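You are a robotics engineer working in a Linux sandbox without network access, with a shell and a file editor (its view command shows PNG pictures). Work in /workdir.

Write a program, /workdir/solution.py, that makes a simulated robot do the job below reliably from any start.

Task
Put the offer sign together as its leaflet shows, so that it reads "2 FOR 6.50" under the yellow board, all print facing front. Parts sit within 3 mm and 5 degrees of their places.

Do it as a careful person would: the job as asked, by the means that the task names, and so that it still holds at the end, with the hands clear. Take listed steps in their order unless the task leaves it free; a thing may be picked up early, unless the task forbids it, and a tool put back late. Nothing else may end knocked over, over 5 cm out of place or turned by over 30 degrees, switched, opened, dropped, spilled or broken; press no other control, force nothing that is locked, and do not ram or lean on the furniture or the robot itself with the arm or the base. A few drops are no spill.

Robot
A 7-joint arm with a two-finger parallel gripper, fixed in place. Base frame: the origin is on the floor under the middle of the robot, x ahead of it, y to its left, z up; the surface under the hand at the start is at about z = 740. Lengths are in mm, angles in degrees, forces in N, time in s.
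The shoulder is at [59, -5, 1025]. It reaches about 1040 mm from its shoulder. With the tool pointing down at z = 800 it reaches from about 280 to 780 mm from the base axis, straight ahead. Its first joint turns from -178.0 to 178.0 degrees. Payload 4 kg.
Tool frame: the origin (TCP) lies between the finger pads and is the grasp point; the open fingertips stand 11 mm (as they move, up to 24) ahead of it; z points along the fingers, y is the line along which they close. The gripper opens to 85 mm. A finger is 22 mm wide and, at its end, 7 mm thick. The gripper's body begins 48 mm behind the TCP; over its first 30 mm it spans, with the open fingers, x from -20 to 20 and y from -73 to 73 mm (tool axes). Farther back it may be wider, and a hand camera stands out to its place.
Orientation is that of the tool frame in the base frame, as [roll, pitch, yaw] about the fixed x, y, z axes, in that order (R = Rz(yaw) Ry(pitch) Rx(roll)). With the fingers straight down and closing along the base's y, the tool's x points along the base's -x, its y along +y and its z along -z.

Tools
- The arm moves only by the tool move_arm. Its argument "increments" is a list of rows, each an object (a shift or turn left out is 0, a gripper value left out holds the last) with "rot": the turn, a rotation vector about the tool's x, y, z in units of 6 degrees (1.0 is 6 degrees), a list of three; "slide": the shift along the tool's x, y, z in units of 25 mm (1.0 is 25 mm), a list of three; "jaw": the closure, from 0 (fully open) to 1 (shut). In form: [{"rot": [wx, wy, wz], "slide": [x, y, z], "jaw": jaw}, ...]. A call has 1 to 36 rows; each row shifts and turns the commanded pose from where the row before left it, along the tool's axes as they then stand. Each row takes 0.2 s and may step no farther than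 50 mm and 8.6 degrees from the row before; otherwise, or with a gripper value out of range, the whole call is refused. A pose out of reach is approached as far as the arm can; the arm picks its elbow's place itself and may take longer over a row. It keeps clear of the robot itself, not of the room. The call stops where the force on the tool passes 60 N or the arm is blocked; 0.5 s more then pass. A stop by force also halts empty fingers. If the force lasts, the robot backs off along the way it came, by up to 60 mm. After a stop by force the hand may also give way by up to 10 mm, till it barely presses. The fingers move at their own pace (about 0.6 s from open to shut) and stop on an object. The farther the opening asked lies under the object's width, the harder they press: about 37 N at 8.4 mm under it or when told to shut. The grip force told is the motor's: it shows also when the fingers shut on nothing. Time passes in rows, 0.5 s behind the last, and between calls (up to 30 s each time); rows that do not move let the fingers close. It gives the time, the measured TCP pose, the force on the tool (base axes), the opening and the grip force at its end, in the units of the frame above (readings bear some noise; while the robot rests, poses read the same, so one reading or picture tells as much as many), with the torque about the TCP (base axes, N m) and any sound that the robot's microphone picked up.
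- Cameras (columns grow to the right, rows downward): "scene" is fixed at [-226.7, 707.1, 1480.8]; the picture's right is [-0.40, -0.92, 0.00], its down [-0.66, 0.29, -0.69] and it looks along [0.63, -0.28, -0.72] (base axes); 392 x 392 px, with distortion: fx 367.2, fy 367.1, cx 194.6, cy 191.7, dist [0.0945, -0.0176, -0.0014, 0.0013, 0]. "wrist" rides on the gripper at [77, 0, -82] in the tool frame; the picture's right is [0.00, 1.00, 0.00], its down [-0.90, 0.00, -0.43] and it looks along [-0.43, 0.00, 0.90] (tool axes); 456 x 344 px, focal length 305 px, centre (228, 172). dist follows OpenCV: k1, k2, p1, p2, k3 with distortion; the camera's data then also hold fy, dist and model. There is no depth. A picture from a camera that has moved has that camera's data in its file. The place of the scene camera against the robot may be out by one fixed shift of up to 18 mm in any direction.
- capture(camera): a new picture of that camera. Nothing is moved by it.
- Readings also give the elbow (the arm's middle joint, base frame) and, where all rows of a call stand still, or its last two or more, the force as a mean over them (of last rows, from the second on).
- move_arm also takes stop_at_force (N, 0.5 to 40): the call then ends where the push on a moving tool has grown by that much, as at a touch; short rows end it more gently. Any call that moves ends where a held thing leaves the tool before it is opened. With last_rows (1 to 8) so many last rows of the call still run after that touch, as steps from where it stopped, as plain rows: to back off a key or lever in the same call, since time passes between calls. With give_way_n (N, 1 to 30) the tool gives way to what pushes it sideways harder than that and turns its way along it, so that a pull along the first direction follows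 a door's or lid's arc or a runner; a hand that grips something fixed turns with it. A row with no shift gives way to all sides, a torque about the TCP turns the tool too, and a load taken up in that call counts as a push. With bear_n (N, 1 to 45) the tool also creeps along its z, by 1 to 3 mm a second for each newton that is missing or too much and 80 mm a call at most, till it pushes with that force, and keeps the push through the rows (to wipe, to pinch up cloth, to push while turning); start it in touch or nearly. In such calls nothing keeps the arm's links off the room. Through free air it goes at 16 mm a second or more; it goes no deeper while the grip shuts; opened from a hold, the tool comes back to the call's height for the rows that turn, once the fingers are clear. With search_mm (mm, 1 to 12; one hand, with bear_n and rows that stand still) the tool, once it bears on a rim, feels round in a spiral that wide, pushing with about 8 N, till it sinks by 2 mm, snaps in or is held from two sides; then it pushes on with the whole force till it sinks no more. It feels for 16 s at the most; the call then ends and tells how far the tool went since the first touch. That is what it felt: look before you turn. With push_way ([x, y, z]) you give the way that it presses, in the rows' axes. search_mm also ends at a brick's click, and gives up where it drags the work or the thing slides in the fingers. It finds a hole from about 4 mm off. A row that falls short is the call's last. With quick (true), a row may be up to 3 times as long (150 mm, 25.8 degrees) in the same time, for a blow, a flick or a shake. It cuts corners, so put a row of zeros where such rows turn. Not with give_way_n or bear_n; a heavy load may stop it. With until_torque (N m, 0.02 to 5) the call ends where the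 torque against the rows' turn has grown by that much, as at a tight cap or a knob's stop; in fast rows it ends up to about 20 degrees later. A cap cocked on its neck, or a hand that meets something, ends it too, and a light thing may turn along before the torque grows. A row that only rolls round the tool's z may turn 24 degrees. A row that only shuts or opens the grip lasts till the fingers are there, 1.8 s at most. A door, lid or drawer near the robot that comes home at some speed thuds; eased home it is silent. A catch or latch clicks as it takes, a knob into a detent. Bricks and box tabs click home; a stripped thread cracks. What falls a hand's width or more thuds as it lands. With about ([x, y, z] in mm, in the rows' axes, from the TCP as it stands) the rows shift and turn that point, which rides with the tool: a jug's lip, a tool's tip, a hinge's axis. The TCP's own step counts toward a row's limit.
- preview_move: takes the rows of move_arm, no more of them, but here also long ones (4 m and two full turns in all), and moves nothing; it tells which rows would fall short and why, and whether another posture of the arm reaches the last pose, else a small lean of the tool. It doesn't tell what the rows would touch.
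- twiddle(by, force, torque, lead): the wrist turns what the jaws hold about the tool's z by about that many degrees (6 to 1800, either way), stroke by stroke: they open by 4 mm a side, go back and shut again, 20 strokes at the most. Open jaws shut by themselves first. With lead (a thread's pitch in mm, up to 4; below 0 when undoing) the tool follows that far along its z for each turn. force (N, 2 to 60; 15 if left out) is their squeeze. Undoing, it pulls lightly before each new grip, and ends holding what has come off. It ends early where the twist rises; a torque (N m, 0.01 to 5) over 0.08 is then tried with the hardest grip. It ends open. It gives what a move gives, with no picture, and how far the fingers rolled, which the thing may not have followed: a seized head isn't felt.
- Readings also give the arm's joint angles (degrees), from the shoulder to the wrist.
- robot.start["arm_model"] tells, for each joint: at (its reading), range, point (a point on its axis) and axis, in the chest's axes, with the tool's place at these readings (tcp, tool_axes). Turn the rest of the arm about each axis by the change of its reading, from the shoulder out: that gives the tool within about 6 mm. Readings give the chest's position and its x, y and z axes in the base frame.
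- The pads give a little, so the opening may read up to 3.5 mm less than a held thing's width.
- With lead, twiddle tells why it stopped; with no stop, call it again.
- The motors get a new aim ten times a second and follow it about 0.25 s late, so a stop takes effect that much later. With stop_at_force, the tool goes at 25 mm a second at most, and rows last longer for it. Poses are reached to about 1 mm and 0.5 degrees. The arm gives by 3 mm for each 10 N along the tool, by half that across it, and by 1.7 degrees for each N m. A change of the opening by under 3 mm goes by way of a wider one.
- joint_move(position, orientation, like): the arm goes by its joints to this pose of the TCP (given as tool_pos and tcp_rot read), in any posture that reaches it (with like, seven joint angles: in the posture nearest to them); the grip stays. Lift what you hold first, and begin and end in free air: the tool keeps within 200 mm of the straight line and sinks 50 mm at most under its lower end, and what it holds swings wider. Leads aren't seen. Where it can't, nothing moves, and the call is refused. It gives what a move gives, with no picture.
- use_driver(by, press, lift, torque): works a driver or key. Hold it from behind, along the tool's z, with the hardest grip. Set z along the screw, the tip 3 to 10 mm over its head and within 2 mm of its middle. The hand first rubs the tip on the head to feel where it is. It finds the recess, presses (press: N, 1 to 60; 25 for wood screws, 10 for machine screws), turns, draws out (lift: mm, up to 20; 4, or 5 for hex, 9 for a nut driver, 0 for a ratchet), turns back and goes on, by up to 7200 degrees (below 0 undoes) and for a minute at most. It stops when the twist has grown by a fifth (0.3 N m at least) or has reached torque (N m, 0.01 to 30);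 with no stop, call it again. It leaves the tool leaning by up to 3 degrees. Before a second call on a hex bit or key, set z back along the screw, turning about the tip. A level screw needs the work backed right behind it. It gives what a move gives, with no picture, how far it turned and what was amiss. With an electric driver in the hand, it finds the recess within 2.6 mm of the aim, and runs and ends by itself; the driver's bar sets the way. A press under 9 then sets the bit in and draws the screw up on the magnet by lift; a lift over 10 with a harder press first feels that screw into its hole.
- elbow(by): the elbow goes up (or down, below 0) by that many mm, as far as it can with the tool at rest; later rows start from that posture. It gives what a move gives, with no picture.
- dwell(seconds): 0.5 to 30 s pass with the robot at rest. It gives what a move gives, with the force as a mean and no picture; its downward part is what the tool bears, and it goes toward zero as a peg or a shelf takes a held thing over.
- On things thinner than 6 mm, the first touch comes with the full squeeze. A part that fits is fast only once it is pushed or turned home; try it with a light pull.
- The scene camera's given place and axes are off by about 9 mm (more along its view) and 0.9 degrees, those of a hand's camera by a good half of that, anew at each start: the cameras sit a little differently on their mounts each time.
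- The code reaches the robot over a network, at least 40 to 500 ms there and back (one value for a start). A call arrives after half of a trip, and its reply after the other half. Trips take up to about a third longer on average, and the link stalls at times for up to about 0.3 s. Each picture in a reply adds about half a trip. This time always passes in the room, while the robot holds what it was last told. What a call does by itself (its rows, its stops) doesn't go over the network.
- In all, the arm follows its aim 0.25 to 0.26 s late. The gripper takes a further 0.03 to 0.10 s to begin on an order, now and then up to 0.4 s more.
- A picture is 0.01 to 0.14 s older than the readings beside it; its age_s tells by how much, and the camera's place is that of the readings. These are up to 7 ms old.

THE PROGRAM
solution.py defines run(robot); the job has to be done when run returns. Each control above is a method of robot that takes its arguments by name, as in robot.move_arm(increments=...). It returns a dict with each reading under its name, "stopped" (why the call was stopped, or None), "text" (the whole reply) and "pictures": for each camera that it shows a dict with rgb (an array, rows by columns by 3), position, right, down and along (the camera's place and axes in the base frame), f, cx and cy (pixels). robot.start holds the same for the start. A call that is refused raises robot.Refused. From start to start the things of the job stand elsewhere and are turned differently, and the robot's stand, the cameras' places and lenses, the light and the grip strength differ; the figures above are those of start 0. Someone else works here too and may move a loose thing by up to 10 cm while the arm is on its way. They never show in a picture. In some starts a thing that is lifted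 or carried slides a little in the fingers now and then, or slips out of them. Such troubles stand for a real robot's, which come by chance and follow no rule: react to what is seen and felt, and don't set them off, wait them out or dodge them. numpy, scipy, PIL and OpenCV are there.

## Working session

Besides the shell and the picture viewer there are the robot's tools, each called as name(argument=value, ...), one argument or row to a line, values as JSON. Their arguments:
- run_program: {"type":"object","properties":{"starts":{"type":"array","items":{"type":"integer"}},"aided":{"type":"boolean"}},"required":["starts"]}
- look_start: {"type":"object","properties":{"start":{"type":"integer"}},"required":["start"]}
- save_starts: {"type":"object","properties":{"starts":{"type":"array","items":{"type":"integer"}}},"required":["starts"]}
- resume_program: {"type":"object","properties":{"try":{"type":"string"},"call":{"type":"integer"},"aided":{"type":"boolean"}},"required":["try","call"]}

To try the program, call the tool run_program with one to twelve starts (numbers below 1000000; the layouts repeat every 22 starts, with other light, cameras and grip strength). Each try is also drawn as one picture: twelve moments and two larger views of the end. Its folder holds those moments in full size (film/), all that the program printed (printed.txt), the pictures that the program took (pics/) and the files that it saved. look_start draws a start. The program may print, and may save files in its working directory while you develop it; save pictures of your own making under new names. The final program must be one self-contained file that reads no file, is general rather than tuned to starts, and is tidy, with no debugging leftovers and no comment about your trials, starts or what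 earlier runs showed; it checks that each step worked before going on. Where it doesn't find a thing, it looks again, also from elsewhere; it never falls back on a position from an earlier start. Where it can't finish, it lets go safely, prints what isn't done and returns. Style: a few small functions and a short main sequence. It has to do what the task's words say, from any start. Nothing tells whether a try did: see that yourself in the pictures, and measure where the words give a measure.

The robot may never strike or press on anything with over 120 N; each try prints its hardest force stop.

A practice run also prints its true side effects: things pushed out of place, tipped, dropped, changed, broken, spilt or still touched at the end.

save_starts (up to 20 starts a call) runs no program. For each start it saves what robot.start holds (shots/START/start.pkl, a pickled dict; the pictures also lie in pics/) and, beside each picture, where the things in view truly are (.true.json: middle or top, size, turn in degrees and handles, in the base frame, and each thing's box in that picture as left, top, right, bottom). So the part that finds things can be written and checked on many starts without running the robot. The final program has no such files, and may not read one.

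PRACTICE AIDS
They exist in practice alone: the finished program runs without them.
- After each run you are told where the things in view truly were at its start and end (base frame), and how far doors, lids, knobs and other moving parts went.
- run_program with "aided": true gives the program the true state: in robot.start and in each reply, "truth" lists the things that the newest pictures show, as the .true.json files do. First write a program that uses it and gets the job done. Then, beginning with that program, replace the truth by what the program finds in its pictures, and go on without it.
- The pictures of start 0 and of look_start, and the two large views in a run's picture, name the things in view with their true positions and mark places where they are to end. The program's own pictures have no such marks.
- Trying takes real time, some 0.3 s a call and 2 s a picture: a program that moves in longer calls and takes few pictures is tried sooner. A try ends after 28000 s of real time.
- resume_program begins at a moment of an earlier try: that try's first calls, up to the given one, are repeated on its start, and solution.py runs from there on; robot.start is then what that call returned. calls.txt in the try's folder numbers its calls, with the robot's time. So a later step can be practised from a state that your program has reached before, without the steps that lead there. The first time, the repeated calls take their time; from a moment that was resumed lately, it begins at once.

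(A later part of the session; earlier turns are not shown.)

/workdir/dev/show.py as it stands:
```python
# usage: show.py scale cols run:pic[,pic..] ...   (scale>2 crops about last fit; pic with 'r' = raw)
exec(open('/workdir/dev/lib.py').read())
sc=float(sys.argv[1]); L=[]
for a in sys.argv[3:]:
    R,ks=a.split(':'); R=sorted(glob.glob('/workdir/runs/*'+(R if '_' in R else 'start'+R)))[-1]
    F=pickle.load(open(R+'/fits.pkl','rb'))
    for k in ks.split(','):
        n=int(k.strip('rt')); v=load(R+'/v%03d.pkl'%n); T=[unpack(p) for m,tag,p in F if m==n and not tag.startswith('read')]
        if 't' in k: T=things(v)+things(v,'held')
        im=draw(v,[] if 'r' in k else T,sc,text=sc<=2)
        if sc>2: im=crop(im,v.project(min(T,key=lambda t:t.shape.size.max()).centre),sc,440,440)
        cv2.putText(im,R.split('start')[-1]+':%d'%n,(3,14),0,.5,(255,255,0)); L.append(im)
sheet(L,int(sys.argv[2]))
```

```bash
cd /workdir && grep -A22 "pics \[190, 191" runs/026_start259/log.txt | grep -v "elbow" | cut -c1-210 | head -12; echo; grep -A9 "pics \[152, 153" runs/026_start258/log.txt | grep -v elbow| cut -c1-210 | head -7;  grep -A40 "pics \[200, 201" runs/026_start258/log.txt | grep -v "elbow\|\[pic"| cut -c1-210 | head -30; python3 dev/show.py 1 4 026_start259:194,195t 026_start258:156,205t,206t,211 026_start261:203,204
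```

```text
  FALLEN board 0.76 pics [190, 191, 192, 193] [341.3  581.74 763.56] up [ 0.   -1.   -0.07]
    read_board board 0.76 [372.1 605.5 766.2] [ 86.7 -42.4 -40. ]
  PLAN board [372.1 605.5 766.2] [ 86.7 -42.4 -40. ] w78 c2.4 -> set_aside [517.1 448.8 771.5] [88.5 19.5 19.5]
  [pic 194 call 689 t=1892] q [  81.   60.   32.   56.  -28.   68. -106.]
    track board 0.86 [-0.2 -0.  -0.2] [-0.  0. -0.]
  move True {'stop_at_force': 4} err [ 1.1  0.3 -0.3] [-0.1  0.3 -0.2] F [0.0, -0.5, -0.2] Tq [-0.01, 0.01, -0.03] w 85.4  call 690
  move True {'stop_at_force': 15} err [-1.6 -1.  -0.6] [ 0.3 -0.1 -0. ] F [0.4, -0.2, 0.0] Tq [0.02, 0.02, -0.01] w 77.9  call 692
  PICKED board grasp [-45.    7.5  39. ] [90.  0.  0.] skew [ 0. -0.  0.] [-0. -0.  0.] w 77.9 34.0
  [pic 195 call 695 t=1907] q [ 40.  50.  -5.  74.   5.  56. -21.]
  move False {'step': 2, 'stop_at_force': 3} err [ -1.    2.  -28.7] [-0.2  0.3  0.5] F [1.7, 0.9, 1.2] Tq [0.06, -0.21, -0.02] w 77.9 stopped in row 8: touch call 696
TROUBLE something is in the way on the table call 696
  move True {'stop_at_force': 15} err [-1.6  0.3 -0.1] [ 0.1 -0.7 -0.5] F [0.3, -0.7, 0.0] Tq [0.02, 0.01, -0.03] w 77.9  call 697

  FALLEN board 0.82 pics [152, 153, 154, 155] [ 253.54 -390.31  742.81] up [-0.   -1.   -0.01]
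    read_board board 0.82 [ 279.9 -419.   742.3] [  39.6 -101.6 -103. ]
  PLAN board [ 279.9 -419.   742.3] [  39.6 -101.6 -103. ] w78 c3.3 -> set_aside [ 174.  -736.   771.5] [ 63.1 -78.2 -78.2]
  [pic 156 call 506 t=1354] q [-47.  35.  16. 109. -15.  39. -65.]
    track board 0.84 [ 0.1  0.  -0.1] [-0.   0.1  0. ]
  move True {'stop_at_force': 4} err [-0.7 -0.7 -0.2] [ 0.1 -0.1  0. ] F [-0.6, 0.3, -0.2] Tq [0.01, 0.02, -0.02] w 84.8  call 507
TROUBLE the fingers missed the board call 508
  FALLEN board 0.78 pics [200, 201, 202, 203] [ 144.25 -728.21  772.75] up [-0.   -1.    0.01]
    read_board board 0.78 [ 181.9 -738.3  772.4] [ 61.2 -79.7 -80.4]
  PLAN board [ 181.9 -738.3  772.4] [ 61.2 -79.7 -80.4] w3 c8.3 -> insert joint 0
    track board 0.82 [ 0.4 -0.   1.9] [-0. -0. -0.]
  move True {'stop_at_force': 4} err [-0.5 -0.8 -0.6] [ 0.   0.1 -0.2] F [0.7, 1.2, 0.2] Tq [0.03, -0.03, -0.03] w 28.7  call 631
  move True {'stop_at_force': 15} err [ 0.8 -0.   0.2] [0.1 0.  0.1] F [0.1, 0.1, -0.2] Tq [0.0, 0.0, 0.07] w 2.7  call 633
  PICKED board grasp [42.2  0.  71.6] [179.4   0.   14.1] skew [ 0.  -5.9  1.6] [-30.   0.   0.] w 2.7 15.8
    track foot 0.69 [-0.3 -0.2 -0. ] [0.  0.  0.3]
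    shift [-0.08  0.15  0.  ] slack 0.0
  move True {'step': 3, 'stop_at_force': 2.5} err [-0.2 -0.6  0.3] [0.1 0.1 0.1] F [-0.3, -0.4, -0.2] Tq [0.01, 0.01, 0.01] w 2.7  call 637
  move False {'step': 1.2, 'stop_at_force': 2.5} err [ 1.3  0.3 -2. ] [ 0.1 -0.1  0.2] F [-2.3, -1.4, -0.7] Tq [-0.04, 0.06, -0.05] w 2.7 stopped in row 19: touch call 638
    track foot 0.71 [-0.3  0.4 -0. ] [ 0.   0.  -0.2]
    shift [-0.07  0.1   0.  ] slack 0.0
  move True {'step': 3, 'stop_at_force': 2.5} err [0.3 0.6 0.3] [ 0.2 -0.3  0.3] F [-0.2, 0.1, 0.1] Tq [-0.05, -0.01, 0.0] w 2.7  call 643
  move True {'step': 1.2, 'stop_at_force': 2.5} err [-0.   0.3  0.5] [ 0.  -0.4 -0. ] F [-0.1, 0.6, 1.0] Tq [0.13, -0.14, 0.02] w 2.7  call 644
  move True {'step': 4, 'stop_at_force': 10} err [-0.1 -0.3 -0.8] [-0.2 -0.2 -0.1] F [-0.7, -0.4, 1.0] Tq [0.06, -0.1, -0.01] w 2.7  call 645
  move False {'step': 1.2, 'stop_at_force': 8} err [  2.   -0.9 -14.4] [-0.2 -0.  -0.1] F [-0.7, 0.4, 0.9] Tq [0.03, 0.01, -0.03] w 2.7 stopped in row 7: touch call 646
  move False {'step': 0.8, 'stop_at_force': 12} err [  3.    0.2 -13.9] [ 0.2  0.3 -0. ] F [-0.9, 0.6, 0.3] Tq [0.0, 0.02, 0.03] w 2.7 stopped in row 29: touch call 647
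  move False {'step': 0.8, 'stop_at_force': 12} err [  2.1  -0.2 -14.3] [ 0.1  0.2 -0. ] F [-0.6, -0.3, 1.5] Tq [-0.04, 0.04, -0.04] w 2.7 stopped in row 32: touch call 648
  SEAT [0.  0.3 8.3] [ 0.1 -0.2  0.1]
    track foot 0.69 [ 1.3 -0.3  0. ] [ 0.   0.  -0.1]
  CHECK board absent
    track foot 0.70 [-0.2 -0.1 -0. ] [ 0.  0. -0.]
  CHECK board absent
  PATCHES near [ 260. -507.  861.] [[170.0, -652.0, 775.0]]
  FALLEN board 0.72 pics [211, 212, 213, 214] [ 245.42 -520.45  748.36] up [0.01 0.99 0.16]
    read_board board 0.72 [ 220.  -491.5  754.4] [-42.6 112.1 -96.1]
TROUBLE no stand is in sight call 669
```

View /workdir/pics/a.png

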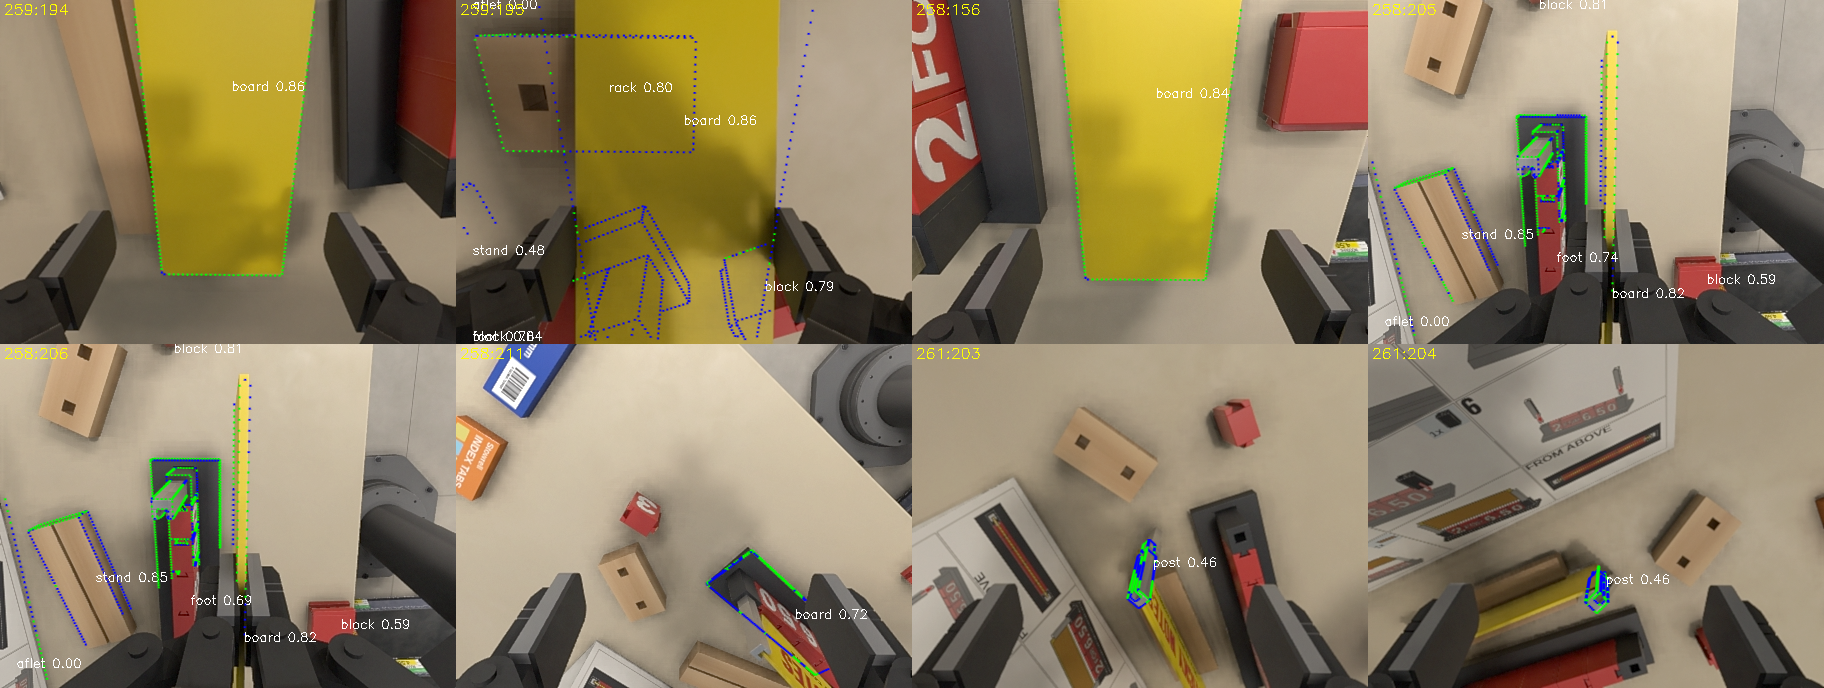

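```bash
cd /workdir && wc -l src/*.py && cat src/6_job.py
```

```text
  266 src/1_geometry.py
  315 src/2_vision.py
   51 src/3_print.py
  114 src/4_arm.py
  154 src/5_bench.py
  488 src/6_job.py
 1388 total

# ---------------------------------------------------------------- finding the next part

def placed(bench, step):
    """The step's part as it is to end."""
    return Thing(step.shape, bench.the(bench.sign).T @ step.place if step.mates else step.place)


def inspect(bench, thing):
    """Measure a standing block or end piece from close by, if need be from two sides, and read its print."""
    shapes, others = BLOCKS if thing.shape in BLOCKS else [END], bench.around(thing)
    for side in bearing(-thing.T[:, 1]) + np.array([0, 160]):
        view = bench.look_at(thing.centre, side + np.array([-20, 20, -45, 45]), (35, 25, 17, 0, -20), 220)
        seen = explain(view, shapes, view.project(thing.centre), others)
        seen.score = view.support(seen, others) * coloured([view], seen)
        if seen.score > SURE:
            seen = seen if thing.shape is END else read_block(view, seen)
            break
    if seen.score < SURE and thing.score > CERTAIN and not bench.fresh:
        raise Trouble(f"the {thing.shape.name} is not where it was")
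    bench.update(thing, seen)
    return seen


def locate_block(bench, step):
    unread = [t for t in bench.all(*BLOCKS) if t.text in (None, step.name)]
    for block in sorted(unread, key=lambda t: (not t.text, t.shape is not step.shape, bearing(t.centre))):
        for _ in range(2):
            block = block if block.text else inspect(bench, block)
        if block.text == step.name:
            return block


def locate_end(bench, step):
    for end in bench.all(END):
        end = inspect(bench, end)
        if end.score > SURE:
            return end


def track_post(view, post, span, others):
    """Measure a standing post, and which way its groove faces."""
    return best(track(view, post.turned(spin(yaw)), span, others, post.T @ up(15)) for yaw in range(0, 360, 90))


def locate_post(bench, step):
    rack = bench.the(RACK)
    side = bearing(rack.centre - bench.arm.shoulder)
    view = bench.look_at(rack.centre + (0, 0, 50), side + np.array([150, -150]), away=250)
    rack = bench.measure(view, rack, flat(5, 3))
    posts = [track_post(view, post.moved(rack.T), (0.6, 0.6, 0, 2, 2, 4), [rack]) for post in POSTS_IN_RACK]
    bench.things = bench.around(*bench.all(POST)) + [post for post in posts if post.score > SURE]
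    return next(iter(bench.all(POST)), None)


def locate_board(bench, step):
    full = bench.the(FULL_STAND)
    view = bench.look_at(full.centre, [bench.near_side(full)], away=330)
    full = bench.measure(view, full, flat(5, 2))
    stand = Thing(STAND, full.T)
    board = track(view, BOARD_IN_STAND.moved(full.T), (5, 0.5, 0, 2, 0, 0.3), [stand], full.T @ up(14))
    board = read_board(view, board, spin(180))
    bench.update(full, stand, board)
    return board


def look_at_place(bench, step):
    """Two pictures of the part's place. The row of blocks has play, so for a block the foot is measured by itself."""
    sign, part, views = bench.the(bench.sign), placed(bench, step), []
    for side, slant in (bench.near_side(sign), 35), (bearing(sign.T[:, 0]), 15):
        sides = side + np.array([0, 25, -25, 180])
        views.append(bench.look_at(part.centre, sides, (slant, slant - 10), 190 + step.shape.size.max() / 2))
    sign = bench.measure(views[1], sign, flat(8, 2), part.T, [part])
    if step.shape in BLOCKS:
        others = [*bench.around(sign), *[t.moved(sign.T) for t in bench.seated[1:]], placed(bench, step)]
        sign.T = fit(Thing(FOOT, sign.T), views, part.T, flat(2, 1), others, (4, 3, 2)).T
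    return views


def locate_in_joint(bench, step):
    """The part, if it is seen in or just above its place. The board's ends lie hidden in the grooves."""
    views, play = look_at_place(bench, step), 0 if step.shape is BOARD else 2
    place, yaws = placed(bench, step).T, (0, 90, 180, 270) if step.shape is POST else [0]
    guesses = [Thing(step.shape, place @ pose((x, 0, z), (0, 0, yaw)))
               for (x, z), yaw in product([(0, 0), (play, 0), (-play, 0), (0, 4), (0, 8)], yaws)]
    part = best(fit(guess, views, place @ pose(step.shape.centre), (play, 1, 2, 1, 1, 1), bench.things, (4, 3, 2))
                for guess in guesses)
    if part.score > SURE:
        bench.things.append(read_board(views[0], part, spin(180)) if step.shape is BOARD else part)
        return bench.things[-1]


def read_fallen(bench, views, part):
    """Tell a fallen part's front from its back. A board that topples keeps its ends where they were."""
    views = sorted(views, key=lambda view: abs(facing(view, part)))
    if part.shape is BOARD:
        swapped = bench.left and part.T[:, 0] @ bench.left.T[:, 0] < 0
        return read_board(views[-1], part.turned(spin(180)) if swapped else part, DOWN)
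    for view in views if part.shape in BLOCKS else ():
        part = read_block(view, part)
    return part


def doubtful(bench, shape):
    """Things noted as standing on the table that might really be the fallen part."""
    return [t for t in bench.all(*DOVETAILED) if t.shape.name == shape.name and not t.text
            and (t.score < CERTAIN or all(norm(t.centre - old.centre) > 8 for old in bench.before))]


def surroundings(bench, shape):
    """All other things, the sign as its single parts."""
    sign = bench.the(bench.sign)
    parts = [part.moved(sign.T) for part in [Thing(PLATE, pose()), *bench.seated]]
    return bench.around(sign, *doubtful(bench, shape)) + parts


def masks_of(views, shape, others):
    """Colour masks for a part that may lie behind the other things, or on those of another colour."""
    alike = [t for t in others if t.shape.colours[0] in shape.colours or t.shape is LEAFLET]
    tall = [t for t in others if t.shape not in (PLATE, RACK, STAND)]
    return {view: np.maximum(colour_mask(view, shape, alike), colour_mask(view, shape, alike + tall)) for view in views}


def examine(bench, step, spot):
    """The part, however it lies, if pictures from four sides show it near this spot."""
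    shape, others, side = step.shape, surroundings(bench, step.shape), bearing(spot - bench.arm.shoulder)
    views = [bench.look_at(spot, [side + turn], (35, 25, 12, 0), 190 + 0.7 * shape.size.max())
             for turn in (-135, -45, 45, 135)]
    part = read_fallen(bench, views, explain_fallen(masks_of(views, shape, others), shape, spot, others))
    right = part.text == step.name if part.text or shape in BLOCKS and part.upright else True
    if right and part.score > SURE and (shape is POST or coloured(views, part)):
        same = [t for t in doubtful(bench, shape) if distance(t.centre[None], part.solids) < 10]
        bench.things = bench.around(*same) + [part]
        return part


def locate_fallen(bench, step):
    masks = masks_of(bench.views, step.shape, surroundings(bench, step.shape))
    for spot in patches(masks, step.shape, (bench.left or placed(bench, step)).centre)[:3]:
        part = examine(bench, step, spot)
        if part:
            return part


def locate(bench, step):
    ways = [locate_fallen, step.locate] if bench.left else [step.locate, locate_fallen]
    for way in [locate_in_joint] + ways if bench.left and step.mates else ways:
        part = way(bench, step)
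        if part:
            return part
    raise Trouble(f'the part "{step.name}" is not to be found')


# ---------------------------------------------------------------- handling

Grasp = namedtuple("Grasp", "T width cost")
Approach = namedtuple("Approach", "cost T opening")
Way = namedtuple("Way", "cost action")
BACK = up(-55)
SKEWS = list(product((0, -11, 11), (0, -15, 15, -30, 30), (0, -20, 20)))
SIDES = [spin(180), pose(), spin(90), spin(270), pose(turn=(90, 0, 0)), pose(turn=(-90, 0, 0))]


@lru_cache(None)
def grasps(shape):
    """Tool poses in the part's axes. The first is from its top, with the camera over its tongue."""
    points = {POST: [(0, 0, z) for z in (81, 50, 95, 15)], BOARD: [(x, 0, 54) for x in (0, -45, 45, -90, 90)]}
    points, found = points.get(shape, [(0, 0, 26)]), []
    for point, side, lean, depth in product(points, SIDES, [*range(0, 360, 15), -9, 9], (6, 1, -3)):
        across = abs(side[:3, 1]) > 0.5
        width = TENON if point[2] < 20 else shape.size[across][0]
        if shape.size[across] < OPEN and depth + shape.size.min() / 2 > 2:
            tips = pose(np.where(across, shape.centre, point)) @ side @ DOWN @ pose(turn=(0, lean, 0)) @ up(depth)
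            T = tips @ up(-fingertip(width))
            if distance(shape.points, hand_at(T, width).solids[4:]).min() > 0:
                found.append(Grasp(T, width, 1 + (6 - depth) / 10 + 0.3 * (not across[1]) + points.index(point) / 3))
    return found


def approach(bench, part, where, grasp, askew=False, lift=40):
    """The easiest way to this grasp with the part at that pose; its cost is infinite where there is none."""
    ways, pivot = [Approach(np.inf, None, None)], up(fingertip(grasp.width) - 12)
    for shift, roll, yaw in SKEWS if askew else SKEWS[:15:3] if grasp.width < 5 else SKEWS[:1]:
        T, skew = where @ grasp.T, abs(roll) + abs(yaw)
        if shift or skew:
            T = pose(shift * T[:3, 0] * (1, 1, 0)) @ T @ pivot @ pose(turn=(roll, 0, yaw)) @ inv(pivot)
        span = grasp.width + 0.55 * skew
        if T[2, 2] > -0.45 or span > OPEN - 5:
            continue
        height = min(hand_at(T, span).height, hand_at(T, span + 9).height)
        if height > 0.1 and all(map(bench.arm.reaches, (T, T @ BACK, up(lift) @ T))):
            gap = bench.clearance([hand_at(on_way, span + 9) for on_way in (T, T @ up(-28), up(lift) @ T)], part)
            cost = grasp.cost + 6 * (1 + T[2, 2]) + (abs(shift) + skew) / 10 + ramp(gap, 12, 0) + ramp(height, 2, 0)
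            ways += [Approach(cost, T, span + (9 if skew else np.clip(6 + gap, 9, 18)))] * int(gap > 1.5)
    return min(ways, key=lambda way: way.cost)


def free_spots(bench, part):
    """A few roomy, bare places amid the things seen on the table, and so away from its edge."""
    area = cv2.convexHull(np.float32(np.vstack(bench.area)))
    others = np.vstack([thing.points[:, :2] for thing in bench.things if thing is not part])
    patch = np.mgrid[-4:5, -4:5, :1].reshape(3, -1).T
    patch = patch[norm(patch, axis=1) < 4.2] * (part.shape.size.max() / 8 + 2)
    rated, spots = [], []
    for turn, radius in product(range(-45, 46, 3), range(400, 661, 20)):
        spot = bench.outward(bench.ahead + turn, radius)[:3, 3]
        margin, room = cv2.pointPolygonTest(area, tuple(spot[:2]), True), norm(others - spot[:2], axis=1).min()
        bare, seen = np.sum([[sample(mask, view.project(spot + patch)[None]).sum()
                              for mask in (view.masks["table"], view.free)] for view in bench.views], 0)
        if margin > 25 and bare > 0.8 * seen and room > patch.max() + 5:
            rated.append((min(room, 100) + min(margin, 60) / 2 - norm(spot - part.centre) / 20, tuple(spot)))
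    for _, spot in sorted(rated, reverse=True):
        if all(norm(other - spot) > 70 for other in spots):
            spots.append(np.array(spot))
    return spots[:4]


def attitudes(shape):
    """The turns with which the shape stands firmly, and those with which it lies."""
    lying = [(90, 0, 0), (-90, 0, 0), (0, 90, 0), (0, -90, 0)]
    return ([(0, 0, 0)], lying[:3]) if shape in DOVETAILED else ([], lying if shape is POST else lying[:2])


def rests(bench, part, turns):
    """Poses of the part on the table, tipped by each of these turns. The board lies overhanging the rack."""
    turns = [spin(yaw) @ pose(turn=turn) for turn, yaw in product(turns, range(0, 360, 30))]
    if part.shape is not BOARD:
        return [on_table(part.shape, spot, turn).T for spot, turn in product(free_spots(bench, part), turns)]
    return [rack.T @ up(RACK.size[2] - TABLE) @ on_table(BOARD, turn[:3, 2] * (RACK.size / 2 - 10), turn).T
            for rack, turn in product(bench.all(RACK), turns)]


def easiest_rest(bench, part, grasp):
    goals = rests(bench, part, sum(attitudes(part.shape), []))
    costs = [approach(bench, part, goal, grasp).cost for goal in goals]
    if min(costs, default=np.inf) == np.inf:
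        raise Trouble(f"there is no room to put the {part.shape.name} down")
    return goals[np.argmin(costs)]


def way_in(bench, step, part, grasp):
    """The easiest way to put the part in its place with this grasp. If that leaves it turned, it is taken again."""
    ways = [Way(np.inf, None)]
    if part.shape not in DOVETAILED or grasp is grasps(part.shape)[0] or not step.mates:
        for yaw in {POST: (0, 90, -90, 180), BOARD: (0, 180)}.get(part.shape, [0]):
            turned = step._replace(place=step.place @ spin(yaw))
            goal = placed(bench, turned).T
            cost = approach(bench, part, goal, grasp, lift=step.depth + HOVER).cost + 4 * bool(yaw)
            ways.append(Way(cost, partial(insert, bench, turned) if step.mates else partial(set_aside, bench, step, goal)))
    return min(ways, key=lambda way: way.cost)


def plan(bench, step, part, first):
    """Given the first cost of each grasp: which one to take, and whether to set the part in or down with it."""
    shape, stops = part.shape, []
    ways = [way_in(bench, step, part, grasp) for grasp in grasps(shape)]
    for turns in [], *attitudes(shape):
        for goal in rests(bench, part, turns) if turns else ():
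            stops.append((goal, np.array([approach(bench, part, goal, grasp).cost for grasp in grasps(shape)])))
        for goal, costs in stops * 2:
            onward = min(costs + [way.cost for way in ways]) + norm(goal - part.T, axis=0) @ (0.1, 0, 0, 0.002)
            ways = [way if way.cost <= cost else Way(cost, partial(set_aside, bench, step, goal))
                    for way, cost in zip(ways, costs + onward)]
        total = np.add(first, [way.cost for way in ways])
        if total.min() < np.inf:
            return total.argmin(), ways[total.argmin()].action
    raise Trouble(f"the {shape.name} cannot be handled where it is")


def pick(bench, part, grasp, way):
    arm, aim = bench.arm, inv(part.T) @ way.T
    arm.grip(way.opening)
    bench.travel(way.T @ BACK)
    span = (0, 3, 0, 0, 0, 0.3) if part.shape is BOARD and part.upright else flat(3, 3)
    part = bench.measure(bench.snap(), part, span, pose(part.centre) @ spin(bearing(part.T[:, 0])))
    arm.go(part.T @ aim, stop_at_force=4)
    arm.grip(0)
    if not grasp.width - 2.5 < arm.opening < way.opening - 4:
        raise Trouble(f"the fingers missed the {part.shape.name}")
    off = inv(arm.tool) @ part.T @ grasp.T
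    bench.update(part)
    bench.held = [replace(part, T=pose(off[:3, 3] * (1, 0, 1), turn_of(off) * (0, 1, 0)) @ inv(grasp.T))]
    bench.grasp, bench.before, bench.fresh = grasp, list(bench.things), False
    arm.go(up(40) @ arm.aim, stop_at_force=15)


def take(bench, step, part):
    """Pick the part up and return what to do with it. Where it is hemmed in, it is taken askew and laid free."""
    choice = grasps(part.shape)
    ways = [approach(bench, part, part.T, grasp) for grasp in choice]
    if min(way.cost for way in ways) < np.inf:
        index, action = plan(bench, step, part, [way.cost for way in ways])
    else:
        ways = [approach(bench, part, part.T, grasp, askew=True) for grasp in choice]
        index = np.argmin([way.cost for way in ways])
        if ways[index].cost == np.inf:
            raise Trouble(f"the fingers cannot get at the {part.shape.name}")
        action = partial(set_aside, bench, step, easiest_rest(bench, part, choice[index]))
    pick(bench, part, choice[index], ways[index])
    return action


def look_in_hand(bench):
    """Take a picture, and measure from it how the part now sits in the fingers."""
    if not bench.holding():
        raise Trouble("the part has slipped out of the fingers")
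    view, tool, part = bench.snap(), bench.arm.tool, bench.held[0]
    if part.shape is not BOARD:
        seen = track(view, part.moved(tool), (10, 0.3, 16, 0.2, 6, 0.2), frame=tool)
        bench.held = [seen.moved(inv(tool)) if seen.score > 0.3 else part]
    return view


def release(bench):
    arm, width = bench.arm, bench.grasp.width
    bench.left = bench.held.pop().moved(arm.tool)
    arm.grip(width + np.clip(6 + bench.clearance([hand_at(arm.tool, width + 9)]), 9, 18))
    arm.go(arm.aim @ BACK, step=10)


def set_down(bench, goal):
    bench.travel(up(35) @ goal @ bench.grasp.T)
    look_in_hand(bench)
    bench.arm.move(up(-4) @ goal @ inv(bench.held[0].T), step=2, stop_at_force=3)
    if (bench.arm.tool @ bench.held[0].T - goal)[2, 3] > 14:
        raise Trouble("something is in the way on the table")
    release(bench)


def set_aside(bench, step, goal):
    """Put the held part down for a new grasp. Returns it if it lies; standing, it is found like any other."""
    set_down(bench, goal)
    if not bench.left.upright:
        return examine(bench, step, bench.left.centre)
    bench.parked.append(replace(bench.left, T=goal))
    bench.things, bench.left = bench.things + bench.parked[-1:], None


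# ---------------------------------------------------------------- assembly

Step = namedtuple("Step", "name shape locate place mates depth")
WORDING = ("2", "FOR", "6.", "5", "0")
HOVER = 20


def leaflet_steps():
    """place is on the foot, mates are the parts that take this one, depth is how far it slides in."""
    x = -102.9
    for index, name in enumerate((*WORDING, "end piece")):
        shape = SHAPE_OF.get(name, END)
        half = shape.solids[..., 0].max()
        yield Step(name, shape, locate_end if shape is END else locate_block, pose((x + 0.3 + half, 0, 12)), [index], 50)
        x += 0.3 + 2 * half
    yield Step("left post", POST, locate_post, pose((-118.9, 0, 32)), [0], 30)
    yield Step("right post", POST, locate_post, pose((118.9, 0, 32), (0, 0, 180)), [6], 30)
    yield Step("board", BOARD, locate_board, up(74), [7, 8], 63)


def sight_joint(bench, step):
    """With the part over its joint: its seat on the foot, and its seat in its mates as they now stand."""
    aside = pose((70, 50, 0)) if step.shape is BOARD else pose()
    over = up(step.depth + HOVER) @ placed(bench, step).T @ inv(bench.held[0].T)
    over = min(over @ aside, over @ DOWN @ aside @ DOWN, key=lambda T: norm(bench.arm.wrist(T)))
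    bench.travel(bench.arm.raised(over, 0))
    view = look_in_hand(bench)
    sign = bench.measure(view, bench.the(bench.sign), flat(4, 1.5), placed(bench, step).T)
    parts, shifts = [part.moved(sign.T) for part in bench.seated], []
    for mate in [parts[index] for index in step.mates]:
        others = bench.around(sign) + [part for part in parts if part is not mate] + [Thing(PLATE, sign.T)]
        shifts.append(fit(mate, [view], sign.T, flat(0.5, 0), others).centre - mate.centre)
    place, shift, along = placed(bench, step).T, np.mean(shifts, axis=0), sign.T[:3, 0]
    return pose(along * (shift @ along - bench.slack)) @ place, pose(shift) @ place


def enter(bench, step):
    """Dab the held part on its joint, in a widening spiral, till it goes in. Returns its seat."""
    arm = bench.arm
    play, spread, depth, force = {POST: (0, (0.8, 0.8), 12, 4), BOARD: (0, (1.6, 0.5), 20, 2.5)}.get(
        step.shape, (0.5, (0.35, 0.35), 12, 4))
    for count in range(14):
        seat, joint = sight_joint(bench, step)
        x, y = spin(137.5 * count)[:2, 0] * np.sqrt(count) * spread
        mouth = joint @ pose((x + play, y, step.depth)) @ inv(bench.held[0].T)
        arm.go(up(HOVER - 2) @ mouth, step=10)
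        if all(arm.move(up(z) @ mouth, step=pace, stop_at_force=force) for z, pace in ((4, 3), (-depth, 1.2))):
            if (arm.tool - mouth)[:, 3] @ seat[:, 0] < 1.7 or step.shape not in DOVETAILED:
                return seat
        arm.go(up(HOVER) @ mouth, step=4)
    raise Trouble(f"the {step.shape.name} does not enter its joint")


def insert(bench, step):
    """Slide the held part home, wiggling it if it catches, and let go. Returns the part as it is then seen."""
    def at(*offset):
        return seat @ pose(offset) @ inv(bench.held[0].T)

    arm, seat = bench.arm, enter(bench, step)
    arm.move(at(0, 0, 9), step=4, stop_at_force=10)
    arm.move(at(0, 0, -6), step=1.2, stop_at_force=8)
    for width in (2, 3):
        short = (arm.tool - at(0, 0, 0))[2, 3]
        if short > 2.5:
            wiggle = [at(x * width, y * width, short - 2.5) for x, y in ((0, 0), (-0.3, 1), (-0.6, -1), (0, 0))]
            arm.move(*wiggle, at(0, 0, -6), step=0.8, stop_at_force=12)
    release(bench)
    return locate_in_joint(bench, step)


def in_place(bench, step, part):
    """A spare need only stand as it did, or where someone else has put it."""
    place = placed(bench, step)
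    shift, turn = norm(part.centre - place.centre), norm(turn_of(inv(place.T) @ part.T))
    if step.mates:
        return shift < 3 and turn < 5
    return part.upright and (turn < 22 if shift < 40 else all(norm(part.centre - t.centre) > 20 for t in bench.parked))


def bring(bench, step):
    """Handle the step's part till it is seen in its place."""
    part = None
    if bench.held:
        first = [0 if grasp is bench.grasp else np.inf for grasp in grasps(step.shape)]
        part = plan(bench, step, bench.held[0].moved(bench.arm.tool), first)[1]()
    for _ in range(6):
        part = part or locate(bench, step)
        if in_place(bench, step, part):
            bench.grasp = bench.left = None
            return part
        part = take(bench, step, part)()
    raise Trouble(f"the {step.shape.name} does not stay in its place")


def set_in(bench, step):
    """Bring the part into its joint; from then on it belongs to the sign."""
    part, sign = bring(bench, step), bench.the(bench.sign)
    bench.slack = (part.centre - placed(bench, step).centre) @ sign.T[:3, 0] * (step.shape in BLOCKS)
    bench.seated.append(Thing(step.shape, step.place))
    bench.sign = joined(PLATE, *bench.seated)
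    bench.things = bench.around(sign, part) + [Thing(bench.sign, sign.T)]


def note_spares(bench):
    """Steps that stand the unused blocks back as they are now, should a falling part knock them over."""
    steps = [Step(text, SHAPE_OF[text], locate_block, None, [], 0) for text in SHAPE_OF if text not in WORDING]
    found = [(step, locate_block(bench, step)) for step in steps]
    return [step._replace(place=block.T) for step, block in found if block]


def back_off(bench):
    if not bench.holding():
        bench.arm.grip(bench.arm.opening + 10)
    bench.arm.move(bench.arm.raised(bench.arm.aim, max(bench.arm.aim[2, 3], TABLE + 150)), stop_at_force=15)


def persist(bench, action, *arguments):
    """Do the action; where it goes wrong, look at the table again, from other places, and retry."""
    for bench.swing in (0, 6, -12, 18, 24, 30):
        try:
            if bench.swing or not bench.things:
                back_off(bench)
                bench.survey()
            return action(bench, *arguments)
        except (Trouble, bench.robot.Refused) as trouble:
            last = trouble
    raise Trouble(last)


def withdraw(bench):
    """Put down whatever is still held, and take the hand clear."""
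    if bench.holding():
        set_down(bench, easiest_rest(bench, bench.held[0].moved(bench.arm.tool), bench.grasp))
    bench.travel(bench.overview(bench.ahead))


def run(robot):
    bench, steps = Bench(robot), list(leaflet_steps())
    try:
        persist(bench, Bench.calibrate)
        steps += persist(bench, note_spares)
        while steps:
            persist(bench, set_in if steps[0].mates else bring, steps[0])
            steps.pop(0)
    except Trouble as trouble:
        print(f"Not seen in place: {', '.join(step.name for step in steps)}. Reason: {trouble}.")
    try:
        persist(bench, withdraw)
    except Trouble as trouble:
        print(f"The hand is not clear: {trouble}.")
```

```bash
cd /workdir && cat src/5_bench.py
```

```text
# ---------------------------------------------------------------- the table

class Bench:
    """What is known of the things on the table, and ways of moving and looking among them.

    held lists the part in the hand, posed in the tool frame; left is that part where it left the hand.
    before lists what stood about at the last pick; fresh tells that there was no pick since the survey.
    parked lists what the hand stood on the table; slack is how far the last block stands beyond its place.
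    swing moves all viewpoints a little, so that a second try sees things from elsewhere.
    """

    def __init__(self, robot):
        self.robot, self.arm, self.mount, self.swing = robot, Arm(robot), pose(), 0
        self.things, self.before, self.views, self.area, self.fresh = [], [], [], [], False
        self.held, self.grasp, self.left, self.parked = [], None, None, []
        self.sign, self.seated, self.heading, self.slack = FOOT, [TOWER_ON_FOOT], np.zeros(3), 0.0
        scene = robot.start["pictures"]["scene"]
        eye, along = np.array(scene["position"]), np.array(scene["along"])
        middle = eye + along * (TABLE - eye[2]) / along[2]
        self.ahead = np.clip(bearing(middle - self.arm.shoulder), 10 - SWEEP, SWEEP - 10)

    def all(self, *shapes):
        return [thing for thing in self.things if thing.shape in shapes]

    def the(self, shape):
        if not self.all(shape):
            raise Trouble(f"no {shape.name} is in sight")
        return self.all(shape)[0]

    def update(self, old, *new):
        self.things = [thing for thing in self.things if thing is not old] + list(new)

    def around(self, *things):
        """Whatever else is on the table or in the hand."""
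        return [t for t in self.things if t not in things] + [t.moved(self.arm.tool) for t in self.held]

    def near_side(self, thing):
        """The bearing of that long side of the thing which faces the robot."""
        return bearing(thing.T[:, 1] * np.sign(thing.T[:3, 1] @ (self.arm.shoulder - thing.centre)))

    def loaded_hand(self, T):
        return [hand_at(T, self.arm.opening)] + [part.moved(T) for part in self.held]

    def clearance(self, moving, ignore=None):
        """The least gap, up to 40 mm, between the moving things and those on the table."""
        points, solids = np.vstack([t.points for t in moving]), np.vstack([t.solids for t in moving])
        gaps = [40]
        for thing in self.things:
            near = (abs(apply(inv(thing.T), points) - thing.shape.centre) < thing.shape.size / 2 + 45).all(1)
            if near.any() and thing is not ignore:
                gaps += [distance(points[near], thing.solids).min(), distance(thing.points[::2], solids).min()]
        return min(gaps)

    def route(self, goal):
        """Up, across and down: above the height of the blocks, and clear of all taller things."""
        arm = self.arm
        for z in np.arange(min(arm.aim[2, 3], goal[2, 3], TABLE + 400), TABLE + 480, 10):
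            start, end = arm.raised(arm.aim, z), arm.raised(goal, z)
            if all(min(t.height for t in moving) > 56 and self.clearance(moving) > 20
                   for moving in map(self.loaded_hand, arm.between(start, end, 20))):
                break
        return start, end, goal

    def travel(self, goal):
        self.arm.raise_elbow()
        try:
            self.arm.go(*self.route(goal))
        except Trouble:
            if not self.arm.cramped:
                raise
            self.arm.untangle(self.overview(self.ahead))
            self.arm.go(*self.route(goal))

    def snap(self):
        return View(self.robot.capture(camera="wrist")["pictures"]["wrist"], self.arm.opening, self.mount)

    def look_from(self, T):
        self.travel(T)
        if not self.held and self.arm.opening < OPEN - 3:
            self.arm.grip(OPEN)
        return self.snap()

    def holding(self):
        """Whether the part is still between the fingers."""
        if self.held and not 0.5 < self.arm.opening / self.grasp.width < 1.6:
            self.left = self.held.pop().moved(self.arm.tool)
        return bool(self.held)

    def measure(self, view, thing, span, frame=None, hiding=()):
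        """Update the thing's pose from this picture."""
        seen = track(view, thing, span, [*self.around(thing), *hiding], frame)
        if seen.score < 0.4:
            raise Trouble(f"the {thing.shape.name} is not where it was")
        self.update(thing, seen)
        return seen

    def look_at(self, target, sides, slants=(25, 12, 0), away=230):
        """A picture of the target from the first slant and side that the hand can get to."""
        def effort(T):
            tilt, twist = np.degrees(np.arccos(min(-T[2, 2], 1))), abs(self.arm.last_joint(T))
            return 3 * tilt + 2 * max(twist - 150, 0) + 2 * len(self.arm.between(self.arm.aim, T, 50))

        from_robot = [(slant, bearing(self.arm.shoulder - target)) for slant in (10, 25, 40)]
        for slant, side in [*product(slants, sides), *from_robot]:
            eye = pose(target) @ spin(side + self.swing) @ pose(turn=(0, slant, 0)) @ up(away + self.swing) @ DOWN
            poses = [eye @ spin(roll) @ pose(turn=(pitch, 0, 0)) @ inv(CAMERA)
                     for roll, pitch in product(range(0, 360, 15), (-3, 14))]
            for T in sorted(filter(self.arm.reaches, poses), key=effort):
                if T[2, 2] < -0.65 and min(hand_at(T).height, self.clearance([hand_at(T)])) > 25:
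                    return self.look_from(T)
        raise Trouble("there is no way to get a close look")

    def outward(self, azimuth, radius):
        """A frame on the table, its x pointing away from the robot."""
        return pose((*self.arm.shoulder[:2], TABLE), (0, 0, azimuth)) @ pose((radius, 0, 0))

    def overview(self, azimuth, lean=24):
        return self.outward(azimuth, 480) @ up(690) @ DOWN @ pose(turn=(0, lean, 0)) @ up(HAND)

    def survey(self):
        """Look over the table and note where everything stands."""
        right, left = np.clip([self.ahead - 48, self.ahead + 48], -SWEEP, SWEEP)
        inset = abs(self.swing) / 4
        stations = zip(np.linspace(right + inset, left - inset, 9), [24, 4] * 5)
        views = [self.look_from(self.overview(*station)) for station in stations]
        emptied = any(part and part.shape is BOARD for part in [self.left, *self.held, *self.seated])
        things = find(views, [self.sign], 1, [], self.heading)
        things += find(views, [STAND if emptied else FULL_STAND], 1, things)
        if things:
            behind = pose((*things[-1].centre[:2], TABLE), (0, 0, bearing(things[-1].centre - self.arm.shoulder)))
            things.append(find_leaflet(views, behind @ pose((200, 0, 0), (0, 0, -90))))
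        things += find(views, [RACK], 1, things)
        things += [post.moved(t.T) for t in things if t.shape is RACK and not emptied for post in POSTS_IN_RACK]
        things += find(views, BLOCKS, 7, things)
        if END not in [t.shape for t in self.seated + self.held]:
            things += find(views, [END], 1, things)
        self.views, self.things, self.fresh = views, things, True
        self.area += [t.points[:, :2] for t in things if t.score > CERTAIN]

    def calibrate(self):
        """Find how the camera sits on its mount, from pictures of the foot taken from all sides."""
        foot = self.the(self.sign)
        side, others = bearing(foot.centre - self.arm.shoulder), self.around(foot)
        views = [self.look_at(foot.centre, [side + turn], away=270) for turn in (-135, -45, 45, 135)]
        foot, views[0].mount = max((fit_mount(views, foot.turned(spin(yaw)), others) for yaw in (0, 180)),
                                   key=lambda result: result[0].score)
        views += [self.look_at(TOWER_ON_FOOT.moved(foot.T).centre, [side + turn], away=200) for turn in (90, -90)]
        foot = fit(foot, views, foot.T, flat(5, 1), others, (5, 4, 3, 2, 2), (5, 5, 5, 0.6, 0.6, 0.6))
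        if min(view.support(foot, others) for view in views) < 0.45:
            raise Trouble("the pictures of the foot do not agree")
        self.mount, self.heading, self.ahead = views[0].mount, foot.T[:3, 0], side
        self.survey()
```

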